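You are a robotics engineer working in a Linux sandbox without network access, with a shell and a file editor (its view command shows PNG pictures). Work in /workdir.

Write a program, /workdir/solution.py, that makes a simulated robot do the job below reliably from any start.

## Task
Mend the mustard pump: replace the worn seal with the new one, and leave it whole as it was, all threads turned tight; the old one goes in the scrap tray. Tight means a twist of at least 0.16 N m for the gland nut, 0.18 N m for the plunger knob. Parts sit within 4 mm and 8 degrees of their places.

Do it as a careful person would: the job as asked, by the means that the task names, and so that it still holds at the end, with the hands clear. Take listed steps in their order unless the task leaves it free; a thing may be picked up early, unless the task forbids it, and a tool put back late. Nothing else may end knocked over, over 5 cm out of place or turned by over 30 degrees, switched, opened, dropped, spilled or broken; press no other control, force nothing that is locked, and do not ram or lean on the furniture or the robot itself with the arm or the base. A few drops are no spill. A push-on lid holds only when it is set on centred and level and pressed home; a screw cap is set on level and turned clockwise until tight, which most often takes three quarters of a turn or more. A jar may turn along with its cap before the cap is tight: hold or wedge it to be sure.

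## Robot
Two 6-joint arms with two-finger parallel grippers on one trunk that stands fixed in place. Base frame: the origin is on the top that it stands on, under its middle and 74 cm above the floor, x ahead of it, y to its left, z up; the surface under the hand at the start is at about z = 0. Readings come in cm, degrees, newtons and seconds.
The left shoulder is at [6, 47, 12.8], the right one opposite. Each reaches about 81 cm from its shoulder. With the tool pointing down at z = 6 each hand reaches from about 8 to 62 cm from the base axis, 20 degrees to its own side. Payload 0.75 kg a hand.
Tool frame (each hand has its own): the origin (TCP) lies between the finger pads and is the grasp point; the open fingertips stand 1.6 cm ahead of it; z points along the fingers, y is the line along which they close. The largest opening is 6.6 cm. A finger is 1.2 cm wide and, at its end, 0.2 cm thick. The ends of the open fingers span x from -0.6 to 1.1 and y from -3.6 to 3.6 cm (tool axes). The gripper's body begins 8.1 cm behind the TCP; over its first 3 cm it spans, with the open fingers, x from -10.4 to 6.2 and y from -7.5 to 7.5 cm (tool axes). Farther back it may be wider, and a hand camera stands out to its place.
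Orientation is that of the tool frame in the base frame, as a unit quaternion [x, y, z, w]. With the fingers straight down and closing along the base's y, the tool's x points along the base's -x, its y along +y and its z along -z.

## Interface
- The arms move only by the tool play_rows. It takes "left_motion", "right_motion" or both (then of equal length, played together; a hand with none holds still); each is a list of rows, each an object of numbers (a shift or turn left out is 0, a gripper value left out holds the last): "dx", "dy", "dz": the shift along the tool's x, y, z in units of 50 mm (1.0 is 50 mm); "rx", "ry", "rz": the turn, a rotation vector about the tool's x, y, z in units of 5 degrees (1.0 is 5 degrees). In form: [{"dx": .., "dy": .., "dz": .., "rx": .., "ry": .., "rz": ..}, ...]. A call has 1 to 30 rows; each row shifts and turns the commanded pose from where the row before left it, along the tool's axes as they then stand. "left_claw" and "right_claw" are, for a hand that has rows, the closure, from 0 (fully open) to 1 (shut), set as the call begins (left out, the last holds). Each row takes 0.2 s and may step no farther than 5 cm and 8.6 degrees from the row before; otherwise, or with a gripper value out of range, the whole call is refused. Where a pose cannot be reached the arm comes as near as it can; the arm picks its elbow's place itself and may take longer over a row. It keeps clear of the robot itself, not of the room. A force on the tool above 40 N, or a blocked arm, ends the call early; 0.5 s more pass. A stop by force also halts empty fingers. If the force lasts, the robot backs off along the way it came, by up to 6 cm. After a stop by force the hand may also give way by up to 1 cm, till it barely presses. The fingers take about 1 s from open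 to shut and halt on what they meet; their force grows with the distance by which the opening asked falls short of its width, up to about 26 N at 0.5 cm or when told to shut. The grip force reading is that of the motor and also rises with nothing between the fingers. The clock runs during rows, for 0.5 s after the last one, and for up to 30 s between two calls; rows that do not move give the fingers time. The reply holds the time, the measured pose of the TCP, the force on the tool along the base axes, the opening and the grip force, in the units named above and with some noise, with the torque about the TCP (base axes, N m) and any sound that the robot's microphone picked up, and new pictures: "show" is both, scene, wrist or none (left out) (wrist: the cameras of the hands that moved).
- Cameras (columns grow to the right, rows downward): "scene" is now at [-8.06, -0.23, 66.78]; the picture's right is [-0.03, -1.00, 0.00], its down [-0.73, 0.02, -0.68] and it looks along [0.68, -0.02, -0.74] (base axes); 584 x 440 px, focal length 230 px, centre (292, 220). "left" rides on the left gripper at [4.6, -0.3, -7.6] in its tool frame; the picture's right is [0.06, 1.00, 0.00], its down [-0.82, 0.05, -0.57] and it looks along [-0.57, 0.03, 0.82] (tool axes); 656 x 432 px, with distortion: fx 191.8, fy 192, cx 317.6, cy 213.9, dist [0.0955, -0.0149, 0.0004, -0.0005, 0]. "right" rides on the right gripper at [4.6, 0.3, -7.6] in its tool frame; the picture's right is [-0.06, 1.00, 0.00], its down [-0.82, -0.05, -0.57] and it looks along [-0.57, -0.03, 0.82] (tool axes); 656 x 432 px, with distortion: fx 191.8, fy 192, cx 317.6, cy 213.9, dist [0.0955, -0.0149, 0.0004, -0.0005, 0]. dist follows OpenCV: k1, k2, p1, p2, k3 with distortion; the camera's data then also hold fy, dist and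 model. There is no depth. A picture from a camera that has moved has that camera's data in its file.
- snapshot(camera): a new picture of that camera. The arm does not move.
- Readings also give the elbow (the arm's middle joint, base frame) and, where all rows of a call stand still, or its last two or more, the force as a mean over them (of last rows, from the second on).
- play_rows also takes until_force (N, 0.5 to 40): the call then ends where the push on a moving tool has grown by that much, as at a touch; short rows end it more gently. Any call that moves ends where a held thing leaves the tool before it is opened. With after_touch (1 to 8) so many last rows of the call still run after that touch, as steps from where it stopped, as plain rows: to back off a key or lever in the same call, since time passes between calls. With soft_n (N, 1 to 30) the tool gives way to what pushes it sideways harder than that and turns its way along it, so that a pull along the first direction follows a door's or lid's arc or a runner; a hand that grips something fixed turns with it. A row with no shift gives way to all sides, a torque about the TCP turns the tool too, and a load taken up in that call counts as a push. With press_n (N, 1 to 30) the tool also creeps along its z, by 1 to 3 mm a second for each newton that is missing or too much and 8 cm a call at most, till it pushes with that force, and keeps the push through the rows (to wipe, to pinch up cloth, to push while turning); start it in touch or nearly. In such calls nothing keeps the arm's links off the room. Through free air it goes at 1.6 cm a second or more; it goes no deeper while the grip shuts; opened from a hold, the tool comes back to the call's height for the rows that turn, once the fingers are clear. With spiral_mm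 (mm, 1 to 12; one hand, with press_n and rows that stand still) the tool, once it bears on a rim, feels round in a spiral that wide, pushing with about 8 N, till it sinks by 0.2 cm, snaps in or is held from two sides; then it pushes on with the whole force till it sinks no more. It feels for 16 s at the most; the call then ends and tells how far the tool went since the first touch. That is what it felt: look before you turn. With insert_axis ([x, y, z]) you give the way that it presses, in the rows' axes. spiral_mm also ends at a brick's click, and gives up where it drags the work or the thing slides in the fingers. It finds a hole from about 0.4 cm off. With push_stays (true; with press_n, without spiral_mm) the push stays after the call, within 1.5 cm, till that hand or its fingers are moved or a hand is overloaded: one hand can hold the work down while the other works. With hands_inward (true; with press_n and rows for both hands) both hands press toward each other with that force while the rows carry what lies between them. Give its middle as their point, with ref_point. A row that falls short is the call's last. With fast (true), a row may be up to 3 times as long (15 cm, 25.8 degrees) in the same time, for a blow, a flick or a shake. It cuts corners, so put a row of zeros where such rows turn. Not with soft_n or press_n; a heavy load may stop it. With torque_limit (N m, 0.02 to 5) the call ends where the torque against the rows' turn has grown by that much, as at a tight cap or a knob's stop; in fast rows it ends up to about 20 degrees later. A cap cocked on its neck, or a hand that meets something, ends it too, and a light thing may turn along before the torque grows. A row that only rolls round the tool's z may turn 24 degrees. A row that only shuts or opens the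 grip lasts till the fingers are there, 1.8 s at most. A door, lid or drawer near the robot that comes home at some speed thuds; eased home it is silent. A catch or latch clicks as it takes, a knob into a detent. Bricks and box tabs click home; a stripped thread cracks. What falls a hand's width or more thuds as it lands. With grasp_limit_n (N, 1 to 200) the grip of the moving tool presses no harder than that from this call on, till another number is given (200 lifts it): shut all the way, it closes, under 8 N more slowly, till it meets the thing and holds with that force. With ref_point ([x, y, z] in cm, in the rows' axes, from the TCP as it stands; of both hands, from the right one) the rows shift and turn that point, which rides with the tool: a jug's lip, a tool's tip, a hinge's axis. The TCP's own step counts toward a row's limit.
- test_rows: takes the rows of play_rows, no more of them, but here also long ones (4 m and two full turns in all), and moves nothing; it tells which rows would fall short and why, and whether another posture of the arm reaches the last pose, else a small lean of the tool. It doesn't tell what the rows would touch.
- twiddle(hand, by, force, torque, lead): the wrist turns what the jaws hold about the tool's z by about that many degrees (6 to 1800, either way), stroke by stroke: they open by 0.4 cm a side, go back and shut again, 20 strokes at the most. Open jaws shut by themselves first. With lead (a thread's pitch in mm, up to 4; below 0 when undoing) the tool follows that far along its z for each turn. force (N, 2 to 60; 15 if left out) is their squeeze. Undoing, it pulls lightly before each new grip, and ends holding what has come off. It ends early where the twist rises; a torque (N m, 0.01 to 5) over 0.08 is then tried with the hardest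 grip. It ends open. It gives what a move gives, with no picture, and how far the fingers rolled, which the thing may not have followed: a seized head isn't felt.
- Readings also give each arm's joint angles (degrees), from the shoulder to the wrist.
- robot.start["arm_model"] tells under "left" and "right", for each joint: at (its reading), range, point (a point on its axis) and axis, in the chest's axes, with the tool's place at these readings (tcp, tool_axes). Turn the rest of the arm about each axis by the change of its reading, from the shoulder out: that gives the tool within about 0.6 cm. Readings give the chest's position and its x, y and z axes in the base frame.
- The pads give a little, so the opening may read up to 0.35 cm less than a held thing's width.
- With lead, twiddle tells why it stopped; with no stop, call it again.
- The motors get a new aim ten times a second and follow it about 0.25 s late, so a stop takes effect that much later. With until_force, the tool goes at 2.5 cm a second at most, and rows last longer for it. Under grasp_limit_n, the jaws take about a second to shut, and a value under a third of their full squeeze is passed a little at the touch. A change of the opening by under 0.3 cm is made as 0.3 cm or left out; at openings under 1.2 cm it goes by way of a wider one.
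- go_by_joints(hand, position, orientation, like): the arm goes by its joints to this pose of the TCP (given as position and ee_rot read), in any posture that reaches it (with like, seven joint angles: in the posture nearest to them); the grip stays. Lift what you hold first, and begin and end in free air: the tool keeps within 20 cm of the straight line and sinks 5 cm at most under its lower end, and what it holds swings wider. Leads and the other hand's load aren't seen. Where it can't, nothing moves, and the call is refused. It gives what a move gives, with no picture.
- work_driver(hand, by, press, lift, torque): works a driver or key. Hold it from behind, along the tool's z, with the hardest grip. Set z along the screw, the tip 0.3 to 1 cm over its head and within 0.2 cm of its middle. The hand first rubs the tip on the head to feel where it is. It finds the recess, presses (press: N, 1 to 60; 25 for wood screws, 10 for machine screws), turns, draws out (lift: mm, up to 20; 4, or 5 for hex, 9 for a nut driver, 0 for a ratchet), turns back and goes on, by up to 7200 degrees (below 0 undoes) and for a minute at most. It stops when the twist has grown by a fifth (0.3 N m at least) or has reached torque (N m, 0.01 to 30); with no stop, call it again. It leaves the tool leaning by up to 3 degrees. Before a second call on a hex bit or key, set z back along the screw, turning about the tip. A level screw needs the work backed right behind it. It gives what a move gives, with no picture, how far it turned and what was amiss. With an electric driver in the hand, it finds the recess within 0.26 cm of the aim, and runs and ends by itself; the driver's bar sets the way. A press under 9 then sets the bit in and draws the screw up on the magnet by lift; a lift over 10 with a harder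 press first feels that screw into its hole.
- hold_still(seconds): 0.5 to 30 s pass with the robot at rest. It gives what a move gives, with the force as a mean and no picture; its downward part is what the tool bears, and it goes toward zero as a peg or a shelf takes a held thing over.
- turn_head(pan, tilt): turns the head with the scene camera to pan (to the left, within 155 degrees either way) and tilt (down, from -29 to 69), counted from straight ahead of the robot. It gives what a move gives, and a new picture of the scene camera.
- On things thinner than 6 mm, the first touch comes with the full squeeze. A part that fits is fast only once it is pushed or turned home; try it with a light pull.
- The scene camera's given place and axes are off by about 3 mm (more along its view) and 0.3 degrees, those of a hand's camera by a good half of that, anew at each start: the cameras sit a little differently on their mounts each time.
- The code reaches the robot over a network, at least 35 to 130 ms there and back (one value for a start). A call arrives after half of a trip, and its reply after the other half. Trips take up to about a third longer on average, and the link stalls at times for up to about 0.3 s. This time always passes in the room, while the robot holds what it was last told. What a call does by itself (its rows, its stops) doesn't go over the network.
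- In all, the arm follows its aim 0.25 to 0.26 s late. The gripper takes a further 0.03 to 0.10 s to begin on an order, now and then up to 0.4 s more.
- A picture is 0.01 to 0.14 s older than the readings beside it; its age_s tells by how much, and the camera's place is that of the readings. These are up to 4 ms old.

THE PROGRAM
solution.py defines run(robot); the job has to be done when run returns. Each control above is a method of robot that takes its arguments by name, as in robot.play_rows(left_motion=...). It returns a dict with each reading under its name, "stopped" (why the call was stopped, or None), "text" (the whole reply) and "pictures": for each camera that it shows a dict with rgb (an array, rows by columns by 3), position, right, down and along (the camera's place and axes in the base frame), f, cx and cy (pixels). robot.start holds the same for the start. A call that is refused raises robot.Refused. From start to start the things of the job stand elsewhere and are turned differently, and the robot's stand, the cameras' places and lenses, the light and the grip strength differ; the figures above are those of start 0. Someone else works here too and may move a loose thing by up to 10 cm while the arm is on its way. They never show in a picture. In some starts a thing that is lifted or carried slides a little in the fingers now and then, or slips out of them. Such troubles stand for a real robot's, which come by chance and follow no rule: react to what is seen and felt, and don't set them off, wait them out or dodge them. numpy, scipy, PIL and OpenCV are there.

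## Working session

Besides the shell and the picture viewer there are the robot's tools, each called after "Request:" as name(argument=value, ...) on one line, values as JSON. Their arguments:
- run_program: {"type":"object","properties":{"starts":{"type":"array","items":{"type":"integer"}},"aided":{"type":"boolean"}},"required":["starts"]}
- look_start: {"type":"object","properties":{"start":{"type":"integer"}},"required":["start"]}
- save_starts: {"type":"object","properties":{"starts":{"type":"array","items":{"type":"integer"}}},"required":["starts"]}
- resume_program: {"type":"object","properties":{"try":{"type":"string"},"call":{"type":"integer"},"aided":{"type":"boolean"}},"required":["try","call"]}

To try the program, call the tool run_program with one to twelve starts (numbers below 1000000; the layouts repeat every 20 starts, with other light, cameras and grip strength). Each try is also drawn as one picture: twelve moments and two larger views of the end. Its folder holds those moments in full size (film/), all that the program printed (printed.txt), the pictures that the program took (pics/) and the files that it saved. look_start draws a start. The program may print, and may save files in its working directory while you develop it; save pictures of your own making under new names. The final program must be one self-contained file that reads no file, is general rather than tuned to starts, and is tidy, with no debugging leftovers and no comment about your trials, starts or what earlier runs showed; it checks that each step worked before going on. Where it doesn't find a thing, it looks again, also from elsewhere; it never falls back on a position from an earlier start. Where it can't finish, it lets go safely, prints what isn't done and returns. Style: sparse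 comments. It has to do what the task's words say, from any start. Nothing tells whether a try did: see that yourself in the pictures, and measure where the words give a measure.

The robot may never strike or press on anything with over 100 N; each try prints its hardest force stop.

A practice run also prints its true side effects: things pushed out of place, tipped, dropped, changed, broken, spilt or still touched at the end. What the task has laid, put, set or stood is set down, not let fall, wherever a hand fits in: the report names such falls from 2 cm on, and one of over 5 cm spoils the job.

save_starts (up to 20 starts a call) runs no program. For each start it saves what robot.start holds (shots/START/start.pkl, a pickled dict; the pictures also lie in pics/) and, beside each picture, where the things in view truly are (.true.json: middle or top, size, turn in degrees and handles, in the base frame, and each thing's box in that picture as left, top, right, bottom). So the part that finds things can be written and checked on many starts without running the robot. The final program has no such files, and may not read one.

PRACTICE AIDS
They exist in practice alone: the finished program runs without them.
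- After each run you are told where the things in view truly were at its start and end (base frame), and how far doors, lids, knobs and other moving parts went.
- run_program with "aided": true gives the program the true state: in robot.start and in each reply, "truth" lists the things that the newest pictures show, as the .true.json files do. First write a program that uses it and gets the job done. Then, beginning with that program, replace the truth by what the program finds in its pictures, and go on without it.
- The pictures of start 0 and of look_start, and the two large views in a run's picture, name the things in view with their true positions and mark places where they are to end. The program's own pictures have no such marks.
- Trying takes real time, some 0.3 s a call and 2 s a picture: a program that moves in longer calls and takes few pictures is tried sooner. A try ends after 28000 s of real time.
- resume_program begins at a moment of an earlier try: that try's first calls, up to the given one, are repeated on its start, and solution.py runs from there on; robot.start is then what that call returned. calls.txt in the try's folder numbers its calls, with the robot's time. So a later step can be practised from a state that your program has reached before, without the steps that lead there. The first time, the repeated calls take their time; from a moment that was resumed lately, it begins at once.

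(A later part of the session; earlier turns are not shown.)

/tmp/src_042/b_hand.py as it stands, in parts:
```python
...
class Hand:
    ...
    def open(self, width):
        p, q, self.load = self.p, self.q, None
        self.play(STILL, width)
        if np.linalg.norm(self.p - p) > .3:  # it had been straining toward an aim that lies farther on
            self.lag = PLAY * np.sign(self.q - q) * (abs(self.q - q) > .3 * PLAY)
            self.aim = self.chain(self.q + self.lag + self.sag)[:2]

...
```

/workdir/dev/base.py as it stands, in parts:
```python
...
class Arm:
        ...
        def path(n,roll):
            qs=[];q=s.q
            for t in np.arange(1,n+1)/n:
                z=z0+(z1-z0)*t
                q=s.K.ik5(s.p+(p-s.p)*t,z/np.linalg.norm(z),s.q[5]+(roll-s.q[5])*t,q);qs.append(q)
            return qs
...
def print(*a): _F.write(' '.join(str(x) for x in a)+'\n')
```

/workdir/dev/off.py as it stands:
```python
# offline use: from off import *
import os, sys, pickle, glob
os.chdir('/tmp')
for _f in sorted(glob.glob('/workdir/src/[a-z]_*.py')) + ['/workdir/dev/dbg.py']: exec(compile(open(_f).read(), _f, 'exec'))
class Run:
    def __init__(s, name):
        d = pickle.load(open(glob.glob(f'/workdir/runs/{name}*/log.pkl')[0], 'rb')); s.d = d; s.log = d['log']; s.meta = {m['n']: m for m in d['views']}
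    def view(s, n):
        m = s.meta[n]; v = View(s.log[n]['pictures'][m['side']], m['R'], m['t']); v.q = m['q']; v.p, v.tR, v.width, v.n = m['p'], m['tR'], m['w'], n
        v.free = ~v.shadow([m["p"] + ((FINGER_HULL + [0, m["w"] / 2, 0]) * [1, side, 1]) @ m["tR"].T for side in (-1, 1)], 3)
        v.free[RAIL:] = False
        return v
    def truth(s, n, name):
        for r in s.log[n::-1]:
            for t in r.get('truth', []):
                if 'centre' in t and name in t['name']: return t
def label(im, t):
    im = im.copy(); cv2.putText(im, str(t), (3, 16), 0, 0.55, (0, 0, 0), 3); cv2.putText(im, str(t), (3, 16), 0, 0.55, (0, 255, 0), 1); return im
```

View /tmp/m.png

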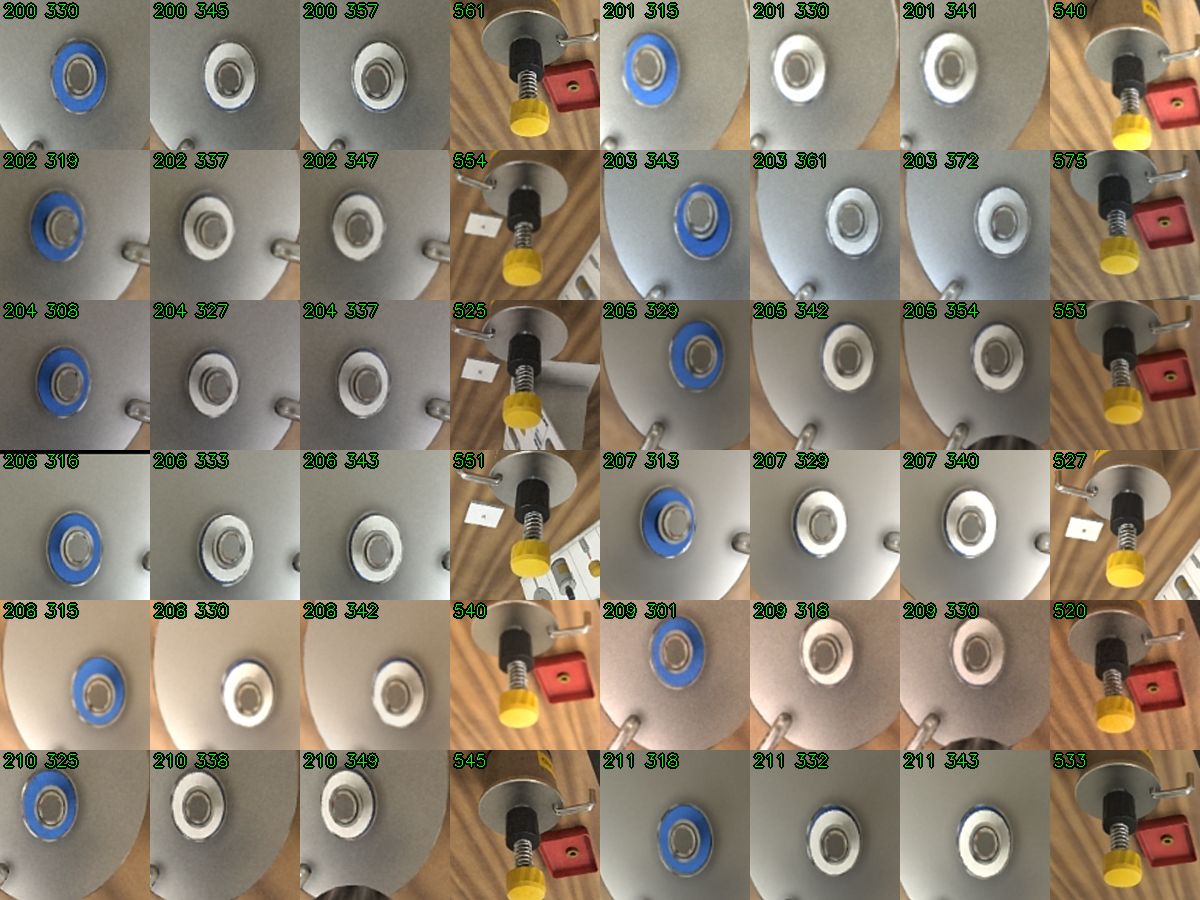

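Request:
run_program(starts=[212,213,214,215,216,217,218,219,1002,5004,70007,300010])

```text
start 212: the program ran to its end; ended at 1008 s after 514 calls; force stops 0; side effects: none; picture: runs/046_start212/film.png
truly, at the start (base frame, cm): new seal middle [32.4, -18.9, 0.5], turned 53.0 degrees; return spring middle [24.5, -3.0, 17.3], turned -90.0 degrees; gland nut middle [24.5, -3.0, 13.4], turned -90.0 degrees; plunger knob middle [24.5, -3.0, 20.4], turned -90.0 degrees; scrap tray top [21.5, 25.0, 0.4], turned -90.0 degrees; mustard pump middle [22.3, -3.0, 10.4], turned -90.0 degrees; peg board middle [21.5, -27.0, 0.8], turned -90.0 degrees; scrap tray middle [21.5, 25.0, 1.3], turned -90.0 degrees; leaflet middle [56.1, -32.7, 13.3], turned -78.0 degrees
truly, at the end (base frame, cm): return spring middle [24.8, -3.1, 17.3], turned -28.0 degrees; gland nut middle [24.6, -3.1, 13.4], turned -69.0 degrees; plunger knob middle [24.6, -3.1, 20.4], turned -71.0 degrees; worn seal middle [21.0, 25.4, 0.9], turned -34.0 degrees; scrap tray top [21.5, 25.0, 0.4], turned -90.0 degrees; peg board middle [21.5, -27.0, 0.8], turned -90.0 degrees; scrap tray middle [21.5, 25.0, 1.3], turned -90.0 degrees; leaflet middle [56.1, -32.7, 13.3], turned -78.0 degrees
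The gland nut was turned with a twist of 0.34 N m.
The plunger knob was turned with a twist of 0.30 N m.
The pump is mended and the worn seal is in the tray.

start 213: the program ran to its end; ended at 976 s after 504 calls; force stops 0; side effects: none; picture: runs/046_start213/film.png
truly, at the start (base frame, cm): new seal middle [6.2, -23.8, 0.5], turned -179.0 degrees; return spring middle [24.5, -8.0, 17.3], turned -90.0 degrees; gland nut middle [24.5, -8.0, 13.4], turned -90.0 degrees; plunger knob middle [24.5, -8.0, 20.4], turned -90.0 degrees; scrap tray top [21.5, 20.0, 0.4], turned -90.0 degrees; leaflet middle [43.1, -46.5, 13.3], turned -110.0 degrees; peg board middle [21.5, -32.0, 0.8], turned -90.0 degrees; mustard pump middle [22.3, -8.0, 10.4], turned -90.0 degrees; scrap tray middle [21.5, 20.0, 1.3], turned -90.0 degrees
truly, at the end (base frame, cm): return spring middle [24.6, -8.1, 17.3], turned -13.0 degrees; gland nut middle [24.5, -8.0, 13.4], turned -45.0 degrees; plunger knob middle [24.5, -8.0, 20.4], turned -133.0 degrees; worn seal middle [21.5, 19.0, 0.9], turned -34.0 degrees; scrap tray top [21.5, 19.4, 0.4], turned -90.0 degrees; leaflet middle [43.1, -46.5, 13.3], turned -110.0 degrees; peg board middle [21.5, -32.0, 0.8], turned -90.0 degrees; scrap tray middle [21.5, 19.4, 1.3], turned -90.0 degrees
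Trouble: the gland nut slipped from the fingers
The gland nut was turned with a twist of 0.36 N m.
The plunger knob was turned with a twist of 0.34 N m.
The pump is mended and the worn seal is in the tray.

start 214: the program ran to its end; ended at 926 s after 489 calls; force stops 0; side effects: none; picture: runs/046_start214/film.png
truly, at the start (base frame, cm): new seal middle [26.4, -28.0, 0.5], turned -176.0 degrees; return spring middle [29.5, 7.0, 17.3], turned -90.0 degrees; gland nut middle [29.5, 7.0, 13.4], turned -90.0 degrees; plunger knob middle [29.5, 7.0, 20.4], turned -90.0 degrees; scrap tray top [26.5, 35.0, 0.4], turned -90.0 degrees; mustard pump middle [27.3, 7.0, 10.4], turned -90.0 degrees; scrap tray middle [26.5, 35.0, 1.3], turned -90.0 degrees; peg board middle [26.5, -17.0, 0.8], turned -90.0 degrees
truly, at the end (base frame, cm): return spring middle [29.5, 6.9, 17.3], turned -80.0 degrees; gland nut middle [29.6, 7.0, 13.4], turned -58.0 degrees; plunger knob middle [29.6, 7.0, 20.4], turned -94.0 degrees; worn seal middle [26.9, 35.7, 0.9], turned -28.0 degrees; scrap tray top [26.5, 35.5, 0.4], turned -90.0 degrees; scrap tray middle [26.5, 35.5, 1.3], turned -90.0 degrees; peg board middle [26.5, -17.0, 0.8], turned -90.0 degrees
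The gland nut was turned with a twist of 0.35 N m.
The plunger knob was turned with a twist of 0.35 N m.
The pump is mended and the worn seal is in the tray.

start 215: the program ran to its end; ended at 906 s after 488 calls; force stops 0; side effects: none; picture: runs/046_start215/film.png
truly, at the start (base frame, cm): new seal middle [15.1, -3.0, 0.5], turned -73.0 degrees; return spring middle [29.5, 7.0, 17.3], turned -90.0 degrees; gland nut middle [29.5, 7.0, 13.4], turned -90.0 degrees; plunger knob middle [29.5, 7.0, 20.4], turned -90.0 degrees; scrap tray top [26.5, 35.0, 0.4], turned -90.0 degrees; mustard pump middle [27.3, 7.0, 10.4], turned -90.0 degrees; scrap tray middle [26.5, 35.0, 1.3], turned -90.0 degrees; peg board middle [26.5, -17.0, 0.8], turned -90.0 degrees
truly, at the end (base frame, cm): return spring middle [29.4, 7.1, 17.3], turned -8.0 degrees; gland nut middle [29.5, 7.0, 13.4], turned -52.0 degrees; plunger knob middle [29.5, 7.0, 20.4], turned -118.0 degrees; worn seal middle [27.0, 34.9, 0.9], turned -29.0 degrees; scrap tray top [26.5, 35.0, 0.4], turned -90.0 degrees; scrap tray middle [26.5, 35.0, 1.3], turned -90.0 degrees; peg board middle [26.5, -17.0, 0.8], turned -90.0 degrees
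Trouble: the new seal has turned in the fingers
The gland nut was turned with a twist of 0.43 N m.
The plunger knob was turned with a twist of 0.35 N m.
The pump is mended and the worn seal is in the tray.

start 216: the program ran to its end; ended at 973 s after 500 calls; force stops 0; side effects: none; picture: runs/046_start216/film.png
truly, at the start (base frame, cm): new seal middle [31.0, -16.7, 0.5], turned -56.0 degrees; return spring middle [24.5, 2.0, 17.3], turned -90.0 degrees; gland nut middle [24.5, 2.0, 13.4], turned -90.0 degrees; plunger knob middle [24.5, 2.0, 20.4], turned -90.0 degrees; scrap tray top [21.5, 30.0, 0.4], turned -90.0 degrees; mustard pump middle [22.3, 2.0, 10.4], turned -90.0 degrees; peg board middle [21.5, -22.0, 0.8], turned -90.0 degrees; scrap tray middle [21.5, 30.0, 1.3], turned -90.0 degrees; leaflet middle [54.9, -29.2, 13.3], turned -100.0 degrees
truly, at the end (base frame, cm): return spring middle [24.3, 2.1, 17.3], turned -12.0 degrees; gland nut middle [24.5, 2.1, 13.4], turned -59.0 degrees; plunger knob middle [24.5, 2.1, 20.4], turned -76.0 degrees; worn seal middle [22.2, 29.9, 0.9], turned -17.0 degrees; scrap tray top [21.5, 30.0, 0.4], turned -90.0 degrees; scrap tray middle [21.5, 30.0, 1.3], turned -90.0 degrees; peg board middle [21.5, -22.0, 0.8], turned -90.0 degrees; leaflet middle [54.9, -29.2, 13.3], turned -100.0 degrees
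The gland nut was turned with a twist of 0.33 N m.
The plunger knob was turned with a twist of 0.35 N m.
The pump is mended and the worn seal is in the tray.

start 217: the program ran to its end; ended at 926 s after 484 calls; force stops 0; side effects: none; picture: runs/046_start217/film.png
truly, at the start (base frame, cm): new seal middle [8.1, -29.2, 0.5], turned -45.0 degrees; return spring middle [19.5, -3.0, 17.3], turned -90.0 degrees; gland nut middle [19.5, -3.0, 13.4], turned -90.0 degrees; plunger knob middle [19.5, -3.0, 20.4], turned -90.0 degrees; scrap tray top [16.5, 25.0, 0.4], turned -90.0 degrees; leaflet middle [49.6, -23.2, 13.3], turned -74.0 degrees; mustard pump middle [17.3, -3.0, 10.4], turned -90.0 degrees; peg board middle [16.5, -27.0, 0.8], turned -90.0 degrees; scrap tray middle [16.5, 25.0, 1.3], turned -90.0 degrees
truly, at the end (base frame, cm): return spring middle [19.4, -3.0, 17.3], turned -25.0 degrees; gland nut middle [19.5, -3.0, 13.4], turned -58.0 degrees; plunger knob middle [19.5, -3.0, 20.4], turned -95.0 degrees; worn seal middle [16.6, 25.6, 0.9], turned -77.0 degrees; scrap tray top [16.5, 25.0, 0.4], turned -90.0 degrees; peg board middle [16.5, -27.0, 0.8], turned -90.0 degrees; leaflet middle [49.6, -23.2, 13.3], turned -74.0 degrees; scrap tray middle [16.5, 25.0, 1.3], turned -90.0 degrees
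The gland nut was turned with a twist of 0.33 N m.
The plunger knob was turned with a twist of 0.34 N m.
The pump is mended and the worn seal is in the tray.

start 218: the program ran to its end; ended at 984 s after 493 calls; force stops 0; side effects: none; picture: runs/046_start218/film.png
truly, at the start (base frame, cm): new seal middle [21.3, -18.8, 0.5], turned -44.0 degrees; return spring middle [24.5, -8.0, 17.3], turned -90.0 degrees; gland nut middle [24.5, -8.0, 13.4], turned -90.0 degrees; plunger knob middle [24.5, -8.0, 20.4], turned -90.0 degrees; scrap tray top [21.5, 20.0, 0.4], turned -90.0 degrees; mustard pump middle [22.3, -8.0, 10.4], turned -90.0 degrees; peg board middle [21.5, -32.0, 0.8], turned -90.0 degrees; leaflet middle [56.0, -31.5, 13.3], turned -76.0 degrees; scrap tray middle [21.5, 20.0, 1.3], turned -90.0 degrees
truly, at the end (base frame, cm): return spring middle [24.6, -8.0, 17.3], turned -29.0 degrees; gland nut middle [24.5, -8.0, 13.4], turned -43.0 degrees; plunger knob middle [24.5, -8.0, 20.4], turned -107.0 degrees; worn seal middle [21.9, 20.6, 0.9], turned 34.0 degrees; scrap tray top [21.5, 20.0, 0.4], turned -90.0 degrees; peg board middle [21.5, -32.0, 0.8], turned -90.0 degrees; leaflet middle [56.0, -31.5, 13.3], turned -76.0 degrees; scrap tray middle [21.5, 20.0, 1.3], turned -90.0 degrees
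The gland nut was turned with a twist of 0.34 N m.
The plunger knob was turned with a twist of 0.33 N m.
The pump is mended and the worn seal is in the tray.

start 219: the program ran to its end; ended at 1004 s after 507 calls; force stops 0; side effects: none; picture: runs/046_start219/film.png
truly, at the start (base frame, cm): new seal middle [6.6, -26.3, 0.5], turned 27.0 degrees; return spring middle [24.5, 2.0, 17.3], turned -90.0 degrees; gland nut middle [24.5, 2.0, 13.4], turned -90.0 degrees; plunger knob middle [24.5, 2.0, 20.4], turned -90.0 degrees; scrap tray top [21.5, 30.0, 0.4], turned -90.0 degrees; mustard pump middle [22.3, 2.0, 10.4], turned -90.0 degrees; peg board middle [21.5, -22.0, 0.8], turned -90.0 degrees; scrap tray middle [21.5, 30.0, 1.3], turned -90.0 degrees; leaflet middle [60.6, -22.3, 13.3], turned -92.0 degrees
truly, at the end (base frame, cm): return spring middle [24.4, 2.1, 17.3], turned -26.0 degrees; gland nut middle [24.4, 2.1, 13.4], turned -50.0 degrees; plunger knob middle [24.4, 2.1, 20.4], turned -101.0 degrees; worn seal middle [21.7, 29.7, 0.9], turned -18.0 degrees; scrap tray top [21.5, 30.0, 0.4], turned -90.0 degrees; scrap tray middle [21.5, 30.0, 1.3], turned -90.0 degrees; peg board middle [21.5, -22.0, 0.8], turned -90.0 degrees
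The gland nut was turned with a twist of 0.33 N m.
The plunger knob was turned with a twist of 0.36 N m.
The pump is mended and the worn seal is in the tray.

start 1002: the program ran to its end; ended at 974 s after 499 calls; force stops 1, the hardest at 40 N; side effects: none; picture: runs/046_start1002/film.png
truly, at the start (base frame, cm): new seal middle [34.2, -11.4, 0.5], turned 93.0 degrees; return spring middle [29.5, 2.0, 17.3], turned -90.0 degrees; gland nut middle [29.5, 2.0, 13.4], turned -90.0 degrees; plunger knob middle [29.5, 2.0, 20.4], turned -90.0 degrees; scrap tray top [26.5, 30.0, 0.4], turned -90.0 degrees; mustard pump middle [27.3, 2.0, 10.4], turned -90.0 degrees; scrap tray middle [26.5, 30.0, 1.3], turned -90.0 degrees; peg board middle [26.5, -22.0, 0.8], turned -90.0 degrees
truly, at the end (base frame, cm): return spring middle [29.4, 2.0, 17.3], turned -26.0 degrees; gland nut middle [29.3, 2.1, 13.4], turned -77.0 degrees; plunger knob middle [29.3, 2.1, 20.4], turned -95.0 degrees; worn seal middle [26.8, 30.6, 0.9], turned -29.0 degrees; scrap tray top [26.5, 30.0, 0.4], turned -90.0 degrees; scrap tray middle [26.5, 30.0, 1.3], turned -90.0 degrees; peg board middle [26.5, -22.0, 0.8], turned -90.0 degrees
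The gland nut was turned with a twist of 0.34 N m.
The plunger knob was turned with a twist of 0.32 N m.
The pump is mended and the worn seal is in the tray.

start 5004: the program ran to its end; ended at 933 s after 479 calls; force stops 0; side effects: none; picture: runs/046_start5004/film.png
truly, at the start (base frame, cm): new seal middle [17.8, -15.2, 0.5], turned -150.0 degrees; return spring middle [29.5, 2.0, 17.3], turned -90.0 degrees; gland nut middle [29.5, 2.0, 13.4], turned -90.0 degrees; plunger knob middle [29.5, 2.0, 20.4], turned -90.0 degrees; scrap tray top [26.5, 30.0, 0.4], turned -90.0 degrees; mustard pump middle [27.3, 2.0, 10.4], turned -90.0 degrees; peg board middle [26.5, -22.0, 0.8], turned -90.0 degrees; scrap tray middle [26.5, 30.0, 1.3], turned -90.0 degrees; leaflet middle [46.3, -34.8, 13.3], turned -78.0 degrees
truly, at the end (base frame, cm): return spring middle [29.6, 2.0, 17.3], turned -26.0 degrees; gland nut middle [29.5, 2.1, 13.4], turned -75.0 degrees; plunger knob middle [29.5, 2.1, 20.4], turned -104.0 degrees; worn seal middle [26.7, 29.9, 0.9], turned -29.0 degrees; scrap tray top [26.5, 30.0, 0.4], turned -90.0 degrees; leaflet middle [46.3, -34.8, 13.3], turned -78.0 degrees; scrap tray middle [26.5, 30.0, 1.3], turned -90.0 degrees; peg board middle [26.5, -22.0, 0.8], turned -90.0 degrees
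The gland nut was turned with a twist of 0.34 N m.
The plunger knob was turned with a twist of 0.35 N m.
The pump is mended and the worn seal is in the tray.

start 70007: the program ran to its end; ended at 975 s after 508 calls; force stops 0; side effects: none; picture: runs/046_start70007/film.png
truly, at the start (base frame, cm): new seal middle [22.8, -29.5, 0.5], turned 41.0 degrees; return spring middle [29.5, 2.0, 17.3], turned -90.0 degrees; gland nut middle [29.5, 2.0, 13.4], turned -90.0 degrees; plunger knob middle [29.5, 2.0, 20.4], turned -90.0 degrees; scrap tray top [26.5, 30.0, 0.4], turned -90.0 degrees; mustard pump middle [27.3, 2.0, 10.4], turned -90.0 degrees; peg board middle [26.5, -22.0, 0.8], turned -90.0 degrees; scrap tray middle [26.5, 30.0, 1.3], turned -90.0 degrees
truly, at the end (base frame, cm): return spring middle [29.1, 2.0, 17.3], turned -12.0 degrees; gland nut middle [29.1, 2.0, 13.4], turned -53.0 degrees; plunger knob middle [29.1, 2.0, 20.4], turned -99.0 degrees; worn seal middle [26.7, 30.2, 0.9], turned -28.0 degrees; scrap tray top [26.5, 30.0, 0.4], turned -90.0 degrees; scrap tray middle [26.5, 30.0, 1.3], turned -90.0 degrees; peg board middle [26.5, -22.0, 0.8], turned -90.0 degrees
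The gland nut was turned with a twist of 0.33 N m.
The plunger knob was turned with a twist of 0.36 N m.
The pump is mended and the worn seal is in the tray.

start 300010: the program ran to its end; ended at 976 s after 503 calls; force stops 0; side effects: none; picture: runs/046_start300010/film.png
truly, at the start (base frame, cm): new seal middle [12.6, -23.9, 0.9], turned 111.0 degrees; return spring middle [29.5, -3.0, 17.3], turned -90.0 degrees; gland nut middle [29.5, -3.0, 13.4], turned -90.0 degrees; plunger knob middle [29.5, -3.0, 20.4], turned -90.0 degrees; scrap tray top [26.5, 25.0, 0.4], turned -90.0 degrees; mustard pump middle [27.3, -3.0, 10.4], turned -90.0 degrees; peg board middle [17.1, -23.2, 0.8], turned -79.0 degrees; scrap tray middle [26.5, 25.0, 1.3], turned -90.0 degrees; leaflet middle [46.8, -42.7, 13.3], turned -106.0 degrees
truly, at the end (base frame, cm): return spring middle [29.8, -3.5, 17.3], turned 26.0 degrees; gland nut middle [29.7, -3.4, 13.4], turned -131.0 degrees; plunger knob middle [29.7, -3.4, 20.4], turned -89.0 degrees; worn seal middle [25.7, 25.7, 0.9], turned 33.0 degrees; scrap tray top [26.5, 25.0, 0.4], turned -90.0 degrees; leaflet middle [46.8, -42.7, 13.3], turned -106.0 degrees; scrap tray middle [26.5, 25.0, 1.3], turned -90.0 degrees; peg board middle [17.1, -23.2, 0.8], turned -79.0 degrees
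The gland nut was turned with a twist of 0.35 N m.
The plunger knob was turned with a twist of 0.35 N m.
The pump is mended and the worn seal is in the tray.
```

```bash
cd /workdir; md5sum solution.py runs/046_start212/solution.py runs/045_start200/solution.py; python3 /tmp/chk.py 046 212:24.5:-3 213:24.5:-8 214:29.5:7 215:29.5:7 216:24.5:2 217:19.5:-3 218:24.5:-8 219:24.5:2 1002:29.4:2 5004:29.5:2 70007:29.3:2 300010:29.6:-3.2; for s in 1002 213 215; do echo == $s; grep -v "play_rows$" runs/046_start$s/calls.txt | cut -c1-220; done
```

```text
d730dde8394c825a9973121fe465639d  solution.py
d730dde8394c825a9973121fe465639d  runs/046_start212/solution.py
d730dde8394c825a9973121fe465639d  runs/045_start200/solution.py
== 1002
3 9.3 s turn_head
== 213
3 5.2 s turn_head
296 556.0 s hold_still
301 569.5 s turn_head
302 570.9 s turn_head
== 215
3 6.1 s turn_head
225 416.6 s hold_still
228 425.3 s turn_head
```

View /tmp/m.png

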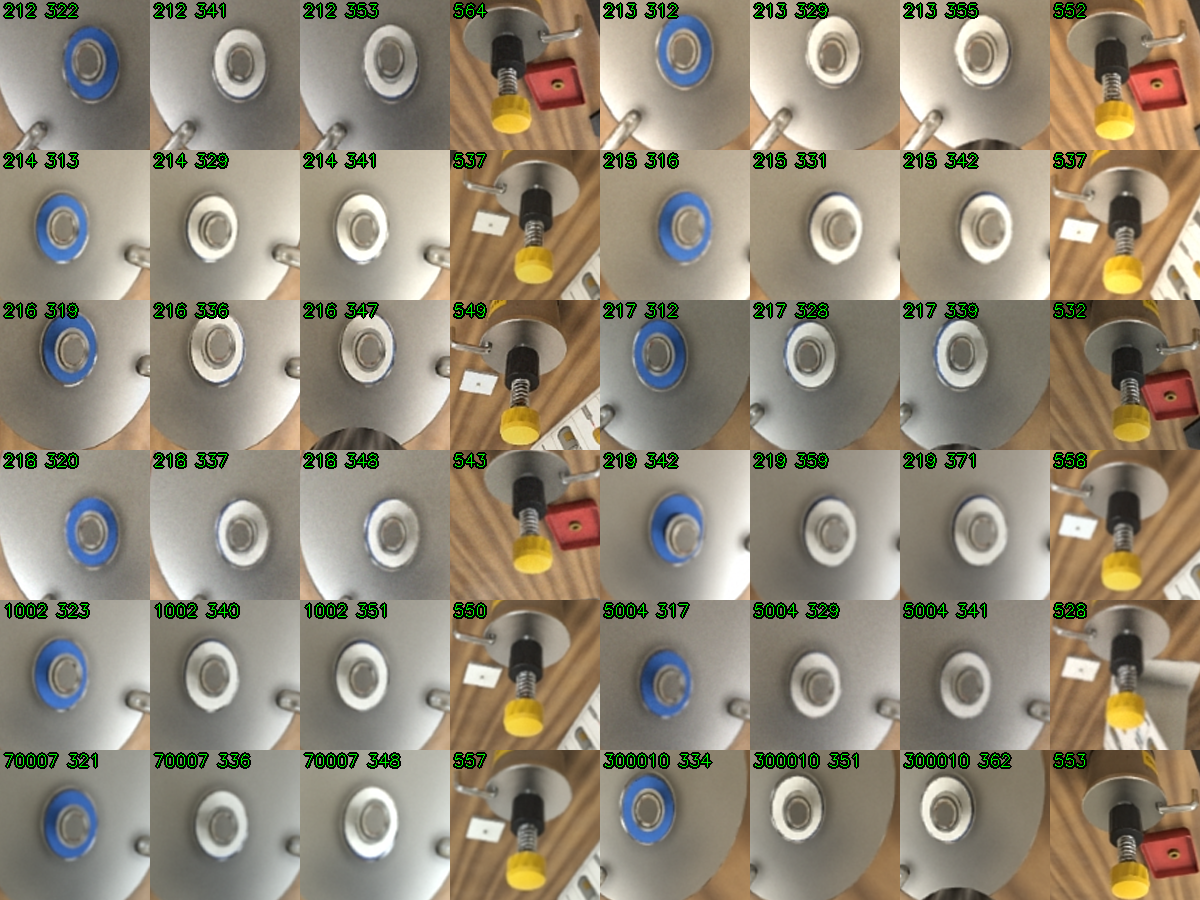

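View /workdir/runs/046_start213/film.png

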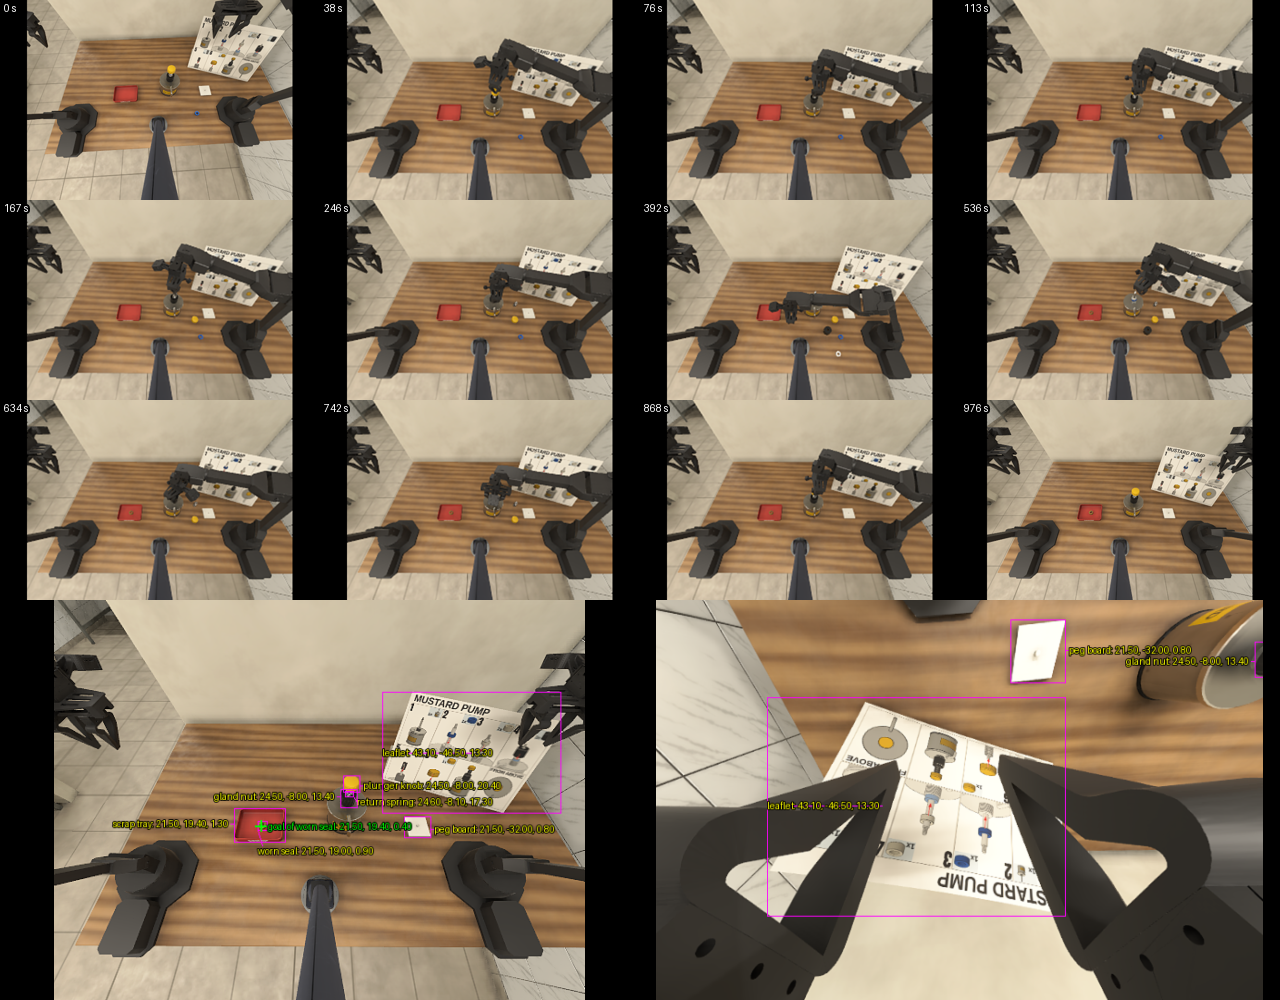

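```bash
cd /workdir; python3 - <<'EOF'
import glob,json,os
import numpy as np
d='runs/046_start1002'
T=[(int(l.split()[0]),float(l.split()[1])) for l in open(d+'/calls.txt')]
dt=np.diff([0]+[t for _,t in T])
print('calls over 5 s:',' '.join('%d@%.0f:%.1f'%(n,t,x) for (n,t),x in zip(T,dt) if x>5))
print()
print('calls from 530 s on:',' '.join('%.1f'%x for (n,t),x in zip(T,dt) if t>530))
EOF
ls runs/046_start213/pics | grep png | awk -F_ '$1>=326 && $1<=356' | tr '\n' ' '
python3 - <<'EOF'
import glob,cv2,numpy as np,os
fs=[f for f in sorted(glob.glob('/workdir/runs/046_start213/pics/*.png')) if 330<=int(os.path.basename(f)[:3])<=354][:6]
ims=[]
for f in fs:
    im=cv2.resize(cv2.imread(f),(438,300)); cv2.putText(im,os.path.basename(f),(4,18),0,.6,(0,255,0),2); ims.append(im)
while len(ims)<6: ims.append(ims[0]*0)
cv2.imwrite('/tmp/m.png',np.vstack([np.hstack(ims[:3]),np.hstack(ims[3:])]))
EOF
```

```text
calls over 5 s: 15@36:5.7 85@171:7.7 93@186:7.4 101@202:5.5 109@217:7.1 172@338:8.5 180@353:7.6 210@401:5.4 222@423:5.4 230@446:12.1 239@465:8.7 241@474:7.8 251@494:7.9 269@522:6.1 318@596:5.7 326@611:6.6 333@627:6.6 340@643:6.6 347@662:8.9 355@680:6.7 365@700:7.0 371@715:6.0 424@810:17.4 432@828:8.6 438@847:10.8 444@862:6.6 452@881:8.2 460@899:6.8 466@914:6.6 474@934:9.3

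calls from 530 s on: 1.2 3.3 0.7 1.2 1.3 1.3 1.4 1.4 1.2 1.2 1.2 1.2 1.2 1.1 1.0 1.4 1.8 1.1 0.8 3.1 2.6 0.8 3.2 1.6 1.3 1.0 1.4 1.2 3.0 0.8 1.2 0.8 1.4 1.4 1.3 1.4 1.4 1.2 1.1 1.4 1.2 1.4 5.7 0.9 1.0 0.8 1.5 1.4 1.8 1.0 6.6 1.0 3.3 0.8 1.5 1.7 1.0 6.6 0.9 3.4 0.8 1.7 1.9 0.9 6.6 1.0 3.4 1.0 1.7 1.9 1.0 8.9 1.0 3.4 0.7 1.8 1.6 1.9 0.9 6.7 1.0 3.4 0.7 1.6 1.3 1.4 1.4 1.9 0.9 7.0 1.0 3.4 0.8 2.1 0.9 6.0 1.4 2.3 0.8 1.8 1.0 1.2 1.2 1.1 1.0 0.8 2.3 2.5 3.6 0.8 2.8 1.9 1.0 1.4 1.2 3.9 0.7 1.3 1.3 1.3 1.4 1.4 1.2 1.2 1.2 1.2 0.9 1.0 1.4 1.6 1.1 0.7 3.0 2.8 0.8 2.4 1.4 1.4 1.0 1.4 1.2 2.8 0.8 1.2 1.3 1.4 1.4 1.1 17.4 1.0 1.4 0.7 1.6 1.4 1.7 0.9 8.6 1.4 3.4 0.7 2.1 0.9 10.8 1.4 3.4 0.7 1.8 1.0 6.6 0.9 3.4 0.8 1.5 1.4 1.8 1.0 8.2 1.4 3.3 0.8 1.5 1.4 1.7 1.0 6.8 1.4 3.3 0.8 2.0 1.0 6.6 1.4 3.3 0.8 1.5 1.4 1.9 0.9 9.3 1.3 2.4 0.8 1.8 1.0 1.2 1.1 1.2 1.2 1.2 1.1 1.2 1.2 1.1 1.2 1.1 0.7 1.3 4.6 0.8 2.5 3.0 0.8 2.9 3.3
329_right.png 332_right.png 345_scene.png 346_scene.png 348_right.png 355_right.png 
```

View /tmp/m.png

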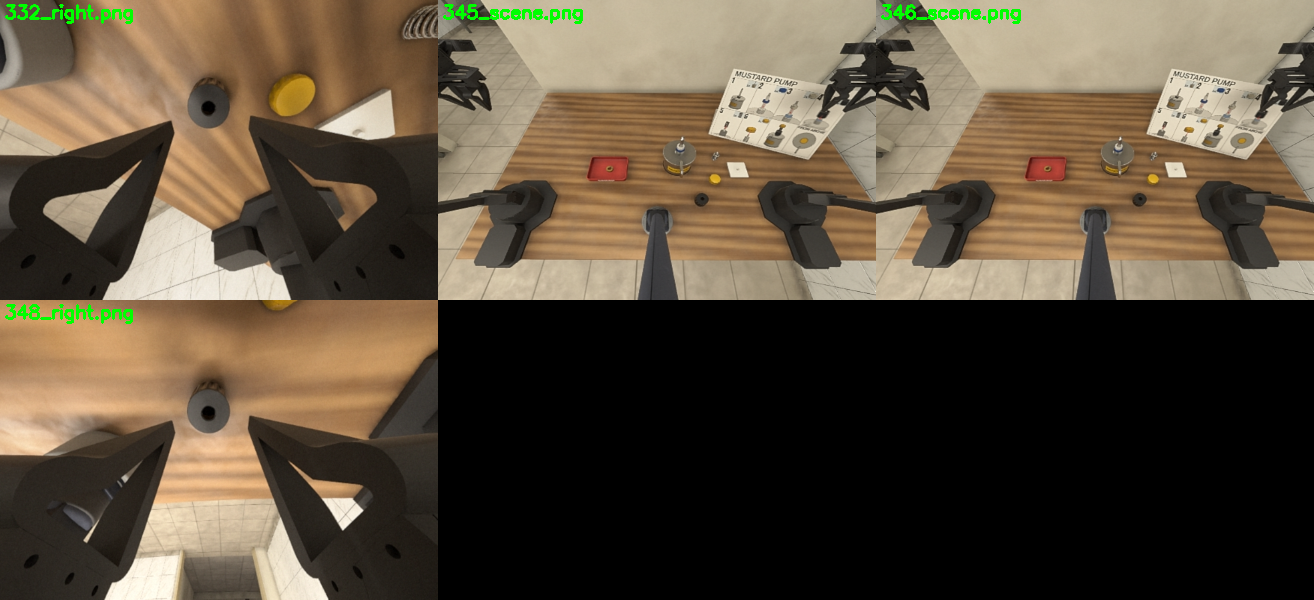

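```bash
cd /workdir; cmp solution.py /tmp/final_045.py && cp solution.py dev/final_045.py && cat > solution.py <<'EOF'
def run(robot):
    print(robot.start['stopped'])
    print(robot.start['text'])
EOF
```

```text
(no output)
```

Request:
resume_program(try="046_start1002", call=424, aided=true)

```text
start 1002: the program ran to its end; ended at 810 s after 0 calls; force stops 1, the hardest at 40 N; side effects: pump knob is still touched; picture: runs/047_start1002/film.png
truly, at the start (base frame, cm): new seal middle [34.2, -11.4, 0.5], turned 93.0 degrees; return spring middle [29.5, 2.0, 17.3], turned -90.0 degrees; gland nut middle [29.5, 2.0, 13.4], turned -90.0 degrees; plunger knob middle [29.5, 2.0, 20.4], turned -90.0 degrees; scrap tray top [26.5, 30.0, 0.4], turned -90.0 degrees; mustard pump middle [27.3, 2.0, 10.4], turned -90.0 degrees; scrap tray middle [26.5, 30.0, 1.3], turned -90.0 degrees; peg board middle [26.5, -22.0, 0.8], turned -90.0 degrees
truly, at the end (base frame, cm): return spring middle [29.5, 2.0, 17.3], turned -25.0 degrees; gland nut middle [29.5, 2.0, 13.4], turned -75.0 degrees; plunger knob middle [29.4, 2.0, 21.1], turned -51.0 degrees; worn seal middle [26.8, 30.6, 0.9], turned -29.0 degrees; scrap tray top [26.5, 30.0, 0.4], turned -90.0 degrees; mustard pump middle [27.2, 2.0, 10.4], turned -90.0 degrees; peg board middle [26.5, -22.0, 0.8], turned -90.0 degrees; scrap tray middle [26.5, 30.0, 1.3], turned -90.0 degrees
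None
time_s: 810.4
left_position: [29.61, 2.37, 21.9]
left_ee_rot: [0.755, -0.655, 0.031, -0.002]
left_force: [-1.6, 5.0, 10.7]
left_mean force: [2.03, -3.46, 10.44]
left_torque: [-0.17, 0.03, 0.02]
left_grip_width: 4.09
left_grasp_force: 22.5
left_joint angles: [62.7, 29.5, 0.0, 49.3, -1.6, 98.0, 160.6]
left_elbow: [15.1, 29.31, 36.0]
right_position: [25.91, -46.5, 33.06]
right_ee_rot: [0.001, 0.999, 0.032, 0.008]
right_force: [0.3, -0.5, -0.5]
right_mean force: [0.09, -0.03, 0.03]
right_torque: [-0.04, 0.01, 0.0]
right_grip_width: 4.19
right_grasp_force: 0.1
right_joint angles: [-2.3, -27.1, 0.0, 96.1, 4.0, 110.3, -0.9]
right_elbow: [-2.4, -46.68, 42.21]
left joints allow a turn about the tool's z of: [330.0, -10.0]
the left tool went since the first touch: [-0.03, 0.01, -0.12]
chest position: [-0.01, -0.01, 12.81]
chest axes: [[1.0, 0.0, 0.0001], [0.0, 1.0, 0.0], [-0.0001, 0.0, 1.0]]
head pan, tilt: [-0.1, 58.0]
stops so far: 1, the hardest at 40 N
```

```bash
cd /workdir; cp dev/final_045.py solution.py; md5sum solution.py runs/046_start1002/solution.py
```

```text
d730dde8394c825a9973121fe465639d  solution.py
d730dde8394c825a9973121fe465639d  runs/046_start1002/solution.py
```

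```bash
cd /workdir; cat > solution.py <<'EOF'
def run(robot):
    print(robot.start['stopped'])
    print(robot.start['text'])
EOF
```

```text
(no output)
```

Request:
resume_program(try="046_start1002", call=423, aided=true)

```text
start 1002: the program ran to its end; ended at 793 s after 0 calls; force stops 1, the hardest at 40 N; side effects: pump knob is still touched; picture: runs/048_start1002/film.png
truly, at the start (base frame, cm): new seal middle [34.2, -11.4, 0.5], turned 93.0 degrees; return spring middle [29.5, 2.0, 17.3], turned -90.0 degrees; gland nut middle [29.5, 2.0, 13.4], turned -90.0 degrees; plunger knob middle [29.5, 2.0, 20.4], turned -90.0 degrees; scrap tray top [26.5, 30.0, 0.4], turned -90.0 degrees; mustard pump middle [27.3, 2.0, 10.4], turned -90.0 degrees; scrap tray middle [26.5, 30.0, 1.3], turned -90.0 degrees; peg board middle [26.5, -22.0, 0.8], turned -90.0 degrees
truly, at the end (base frame, cm): return spring middle [29.6, 2.0, 17.3], turned -25.0 degrees; gland nut middle [29.5, 2.0, 13.4], turned -75.0 degrees; plunger knob middle [29.4, 2.0, 21.5], turned -50.0 degrees; worn seal middle [26.8, 30.6, 0.9], turned -29.0 degrees; scrap tray top [26.5, 30.0, 0.4], turned -90.0 degrees; mustard pump middle [27.2, 2.0, 10.4], turned -90.0 degrees; peg board middle [26.5, -22.0, 0.8], turned -90.0 degrees; scrap tray middle [26.5, 30.0, 1.3], turned -90.0 degrees
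None
time_s: 793.0
left_position: [29.61, 2.41, 22.38]
left_ee_rot: [0.762, -0.648, 0.014, -0.011]
left_force: [7.3, -15.7, 6.9]
left_torque: [0.23, 0.07, 0.04]
left_grip_width: 4.09
left_grasp_force: 22.8
left_joint angles: [62.8, 32.1, 0.0, 43.8, -1.8, 103.0, 161.6]
left_elbow: [15.61, 28.29, 34.99]
right_position: [25.9, -46.48, 33.05]
right_ee_rot: [0.001, 0.999, 0.032, 0.008]
right_force: [0.9, -0.2, 0.3]
right_torque: [0.01, -0.02, -0.02]
right_grip_width: 4.19
right_grasp_force: 0.2
right_joint angles: [-2.3, -27.1, 0.0, 96.1, 4.0, 110.3, -0.9]
right_elbow: [-2.41, -46.69, 42.18]
left joints allow a turn about the tool's z of: [330.0, -10.0]
chest position: [-0.01, -0.01, 12.81]
chest axes: [[1.0, 0.0, 0.0], [0.0, 1.0, 0.0], [0.0, 0.0, 1.0]]
head pan, tilt: [-0.1, 58.0]
stops so far: 1, the hardest at 40 N
```

```bash
cd /workdir; cp dev/final_045.py solution.py; md5sum solution.py runs/046_start1002/solution.py; python3 -m py_compile solution.py && echo compiles; grep -nE "truth|pickle|dbg|imread|np\.load|\bos\." solution.py; grep -h "twist of" runs/04[56]_start*/printed.txt | awk '{print $3, $(NF-2)}' | sort | awk '{if(!($1 in lo))lo[$1]=$2; hi[$1]=$2; n[$1]++} END{for(k in lo)print k,n[k],lo[k],hi[k]}'; grep -H Trouble runs/04[56]_start*/printed.txt
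```

```text
d730dde8394c825a9973121fe465639d  solution.py
d730dde8394c825a9973121fe465639d  runs/046_start1002/solution.py
compiles
nut 24 0.32 0.54
knob 24 0.29 0.39
runs/046_start213/printed.txt:Trouble: the gland nut slipped from the fingers
runs/046_start215/printed.txt:Trouble: the new seal has turned in the fingers
```

```bash
cd /workdir; cat > solution.py <<'EOF'
def run(robot):
    print(robot.start['stopped'])
    print('\n'.join(l for l in robot.start['text'].split('\n') if not l.startswith(('right_', 'chest', 'head'))))
EOF
```

```text
(no output)
```

Request:
resume_program(try="046_start1002", call=318, aided=true)

```text
start 1002: the program ran to its end; ended at 596 s after 0 calls; force stops 1, the hardest at 40 N; side effects: pump nut is still touched; picture: runs/049_start1002/film.png
truly, at the start (base frame, cm): new seal middle [34.2, -11.4, 0.5], turned 93.0 degrees; return spring middle [29.5, 2.0, 17.3], turned -90.0 degrees; gland nut middle [29.5, 2.0, 13.4], turned -90.0 degrees; plunger knob middle [29.5, 2.0, 20.4], turned -90.0 degrees; scrap tray top [26.5, 30.0, 0.4], turned -90.0 degrees; mustard pump middle [27.3, 2.0, 10.4], turned -90.0 degrees; scrap tray middle [26.5, 30.0, 1.3], turned -90.0 degrees; peg board middle [26.5, -22.0, 0.8], turned -90.0 degrees
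truly, at the end (base frame, cm): return spring middle [36.1, 16.8, 2.0], turned -90.0 degrees; gland nut middle [29.5, 2.0, 14.6], turned -63.0 degrees; plunger knob middle [21.0, 15.5, 1.1], turned -61.0 degrees; worn seal middle [26.8, 30.6, 0.9], turned -29.0 degrees; scrap tray top [26.5, 30.0, 0.4], turned -90.0 degrees; mustard pump middle [27.2, 2.0, 10.4], turned -90.0 degrees; peg board middle [26.5, -22.0, 0.8], turned -90.0 degrees; scrap tray middle [26.5, 30.0, 1.3], turned -90.0 degrees
stopped in row 1 (left hand): the force on the tool passed its limit at 40 N (the readings are from after the stop); the commanded pose is now the measured one
time_s: 595.9
left_position: [29.61, 2.39, 15.02]
left_ee_rot: [0.765, -0.643, -0.001, -0.018]
left_force: [-7.2, 13.3, -9.8]
left_mean force: [-1.19, 2.87, 8.35]
left_torque: [-0.41, -0.23, -0.02]
left_grip_width: 4.16
left_grasp_force: 21.6
left_joint angles: [62.9, 31.6, 0.0, 58.9, -1.9, 90.4, 162.7]
left_elbow: [15.5, 28.51, 35.2]
left joints allow a turn about the tool's z of: [330.0, -10.0]
the left tool went since the first touch: [-0.19, -0.1, -3.29]
stops so far: 1, the hardest at 40 N
stopped in row 1 (left hand): the force on the tool passed its limit at 40 N (the readings are from after the stop); the commanded pose is now the measured one
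```

Request:
resume_program(try="046_start1002", call=365, aided=true)

```text
start 1002: the program ran to its end; ended at 701 s after 0 calls; force stops 1, the hardest at 40 N; side effects: pump nut is still touched; picture: runs/050_start1002/film.png
truly, at the start (base frame, cm): new seal middle [34.2, -11.4, 0.5], turned 93.0 degrees; return spring middle [29.5, 2.0, 17.3], turned -90.0 degrees; gland nut middle [29.5, 2.0, 13.4], turned -90.0 degrees; plunger knob middle [29.5, 2.0, 20.4], turned -90.0 degrees; scrap tray top [26.5, 30.0, 0.4], turned -90.0 degrees; mustard pump middle [27.3, 2.0, 10.4], turned -90.0 degrees; scrap tray middle [26.5, 30.0, 1.3], turned -90.0 degrees; peg board middle [26.5, -22.0, 0.8], turned -90.0 degrees
truly, at the end (base frame, cm): return spring middle [36.1, 16.8, 2.0], turned -90.0 degrees; gland nut middle [29.5, 2.0, 13.6], turned -179.0 degrees; plunger knob middle [21.0, 15.5, 1.1], turned -61.0 degrees; worn seal middle [26.8, 30.6, 0.9], turned -29.0 degrees; scrap tray top [26.5, 30.0, 0.4], turned -90.0 degrees; mustard pump middle [27.2, 2.0, 10.4], turned -90.0 degrees; peg board middle [26.5, -22.0, 0.8], turned -90.0 degrees; scrap tray middle [26.5, 30.0, 1.3], turned -90.0 degrees
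None
time_s: 700.5
left_position: [29.64, 1.95, 14.02]
left_ee_rot: [0.929, -0.37, 0.011, -0.01]
left_force: [-5.0, 8.7, -3.0]
left_torque: [-0.49, -0.01, 0.03]
left_grip_width: 4.19
left_grasp_force: 13.7
left_joint angles: [63.0, 31.6, 0.0, 60.7, -1.7, 87.3, -160.4]
left_elbow: [15.41, 28.49, 35.19]
left joints allow a turn about the tool's z of: [10.0, -330.0]
stops so far: 1, the hardest at 40 N
```

```bash
cd /workdir; cp dev/final_045.py solution.py; md5sum solution.py runs/046_start1002/solution.py
```

```text
d730dde8394c825a9973121fe465639d  solution.py
d730dde8394c825a9973121fe465639d  runs/046_start1002/solution.py
```

```bash
cd /workdir; md5sum solution.py runs/04[56]_start*/solution.py | awk '{print $1}' | uniq -c; python3 -m py_compile solution.py && echo compiles; head -8 solution.py; tail -13 solution.py; grep -l "The pump is mended" runs/04[56]_start*/printed.txt | wc -l
```

```text
     25 d730dde8394c825a9973121fe465639d
compiles
"""Replaces the worn seal of the mustard pump. Lengths are in cm, angles in degrees."""
from contextlib import suppress
from itertools import islice

import cv2
import numpy as np
from scipy.ndimage import distance_transform_edt, map_coordinates
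from scipy.spatial.transform import Rotation


def run(robot):
    job = Job(robot)
    steps = job.steps()
    while steps and job.attempt(*steps[0][1:]):
        del steps[0]
    if steps:
        job.attempt(job.recover)
        job.attempt(job.go_home)
        print('Not done: ' + ', '.join(step[0] for step in steps))
    else:
        print('The pump is mended and the worn seal is in the tray.')
24
```

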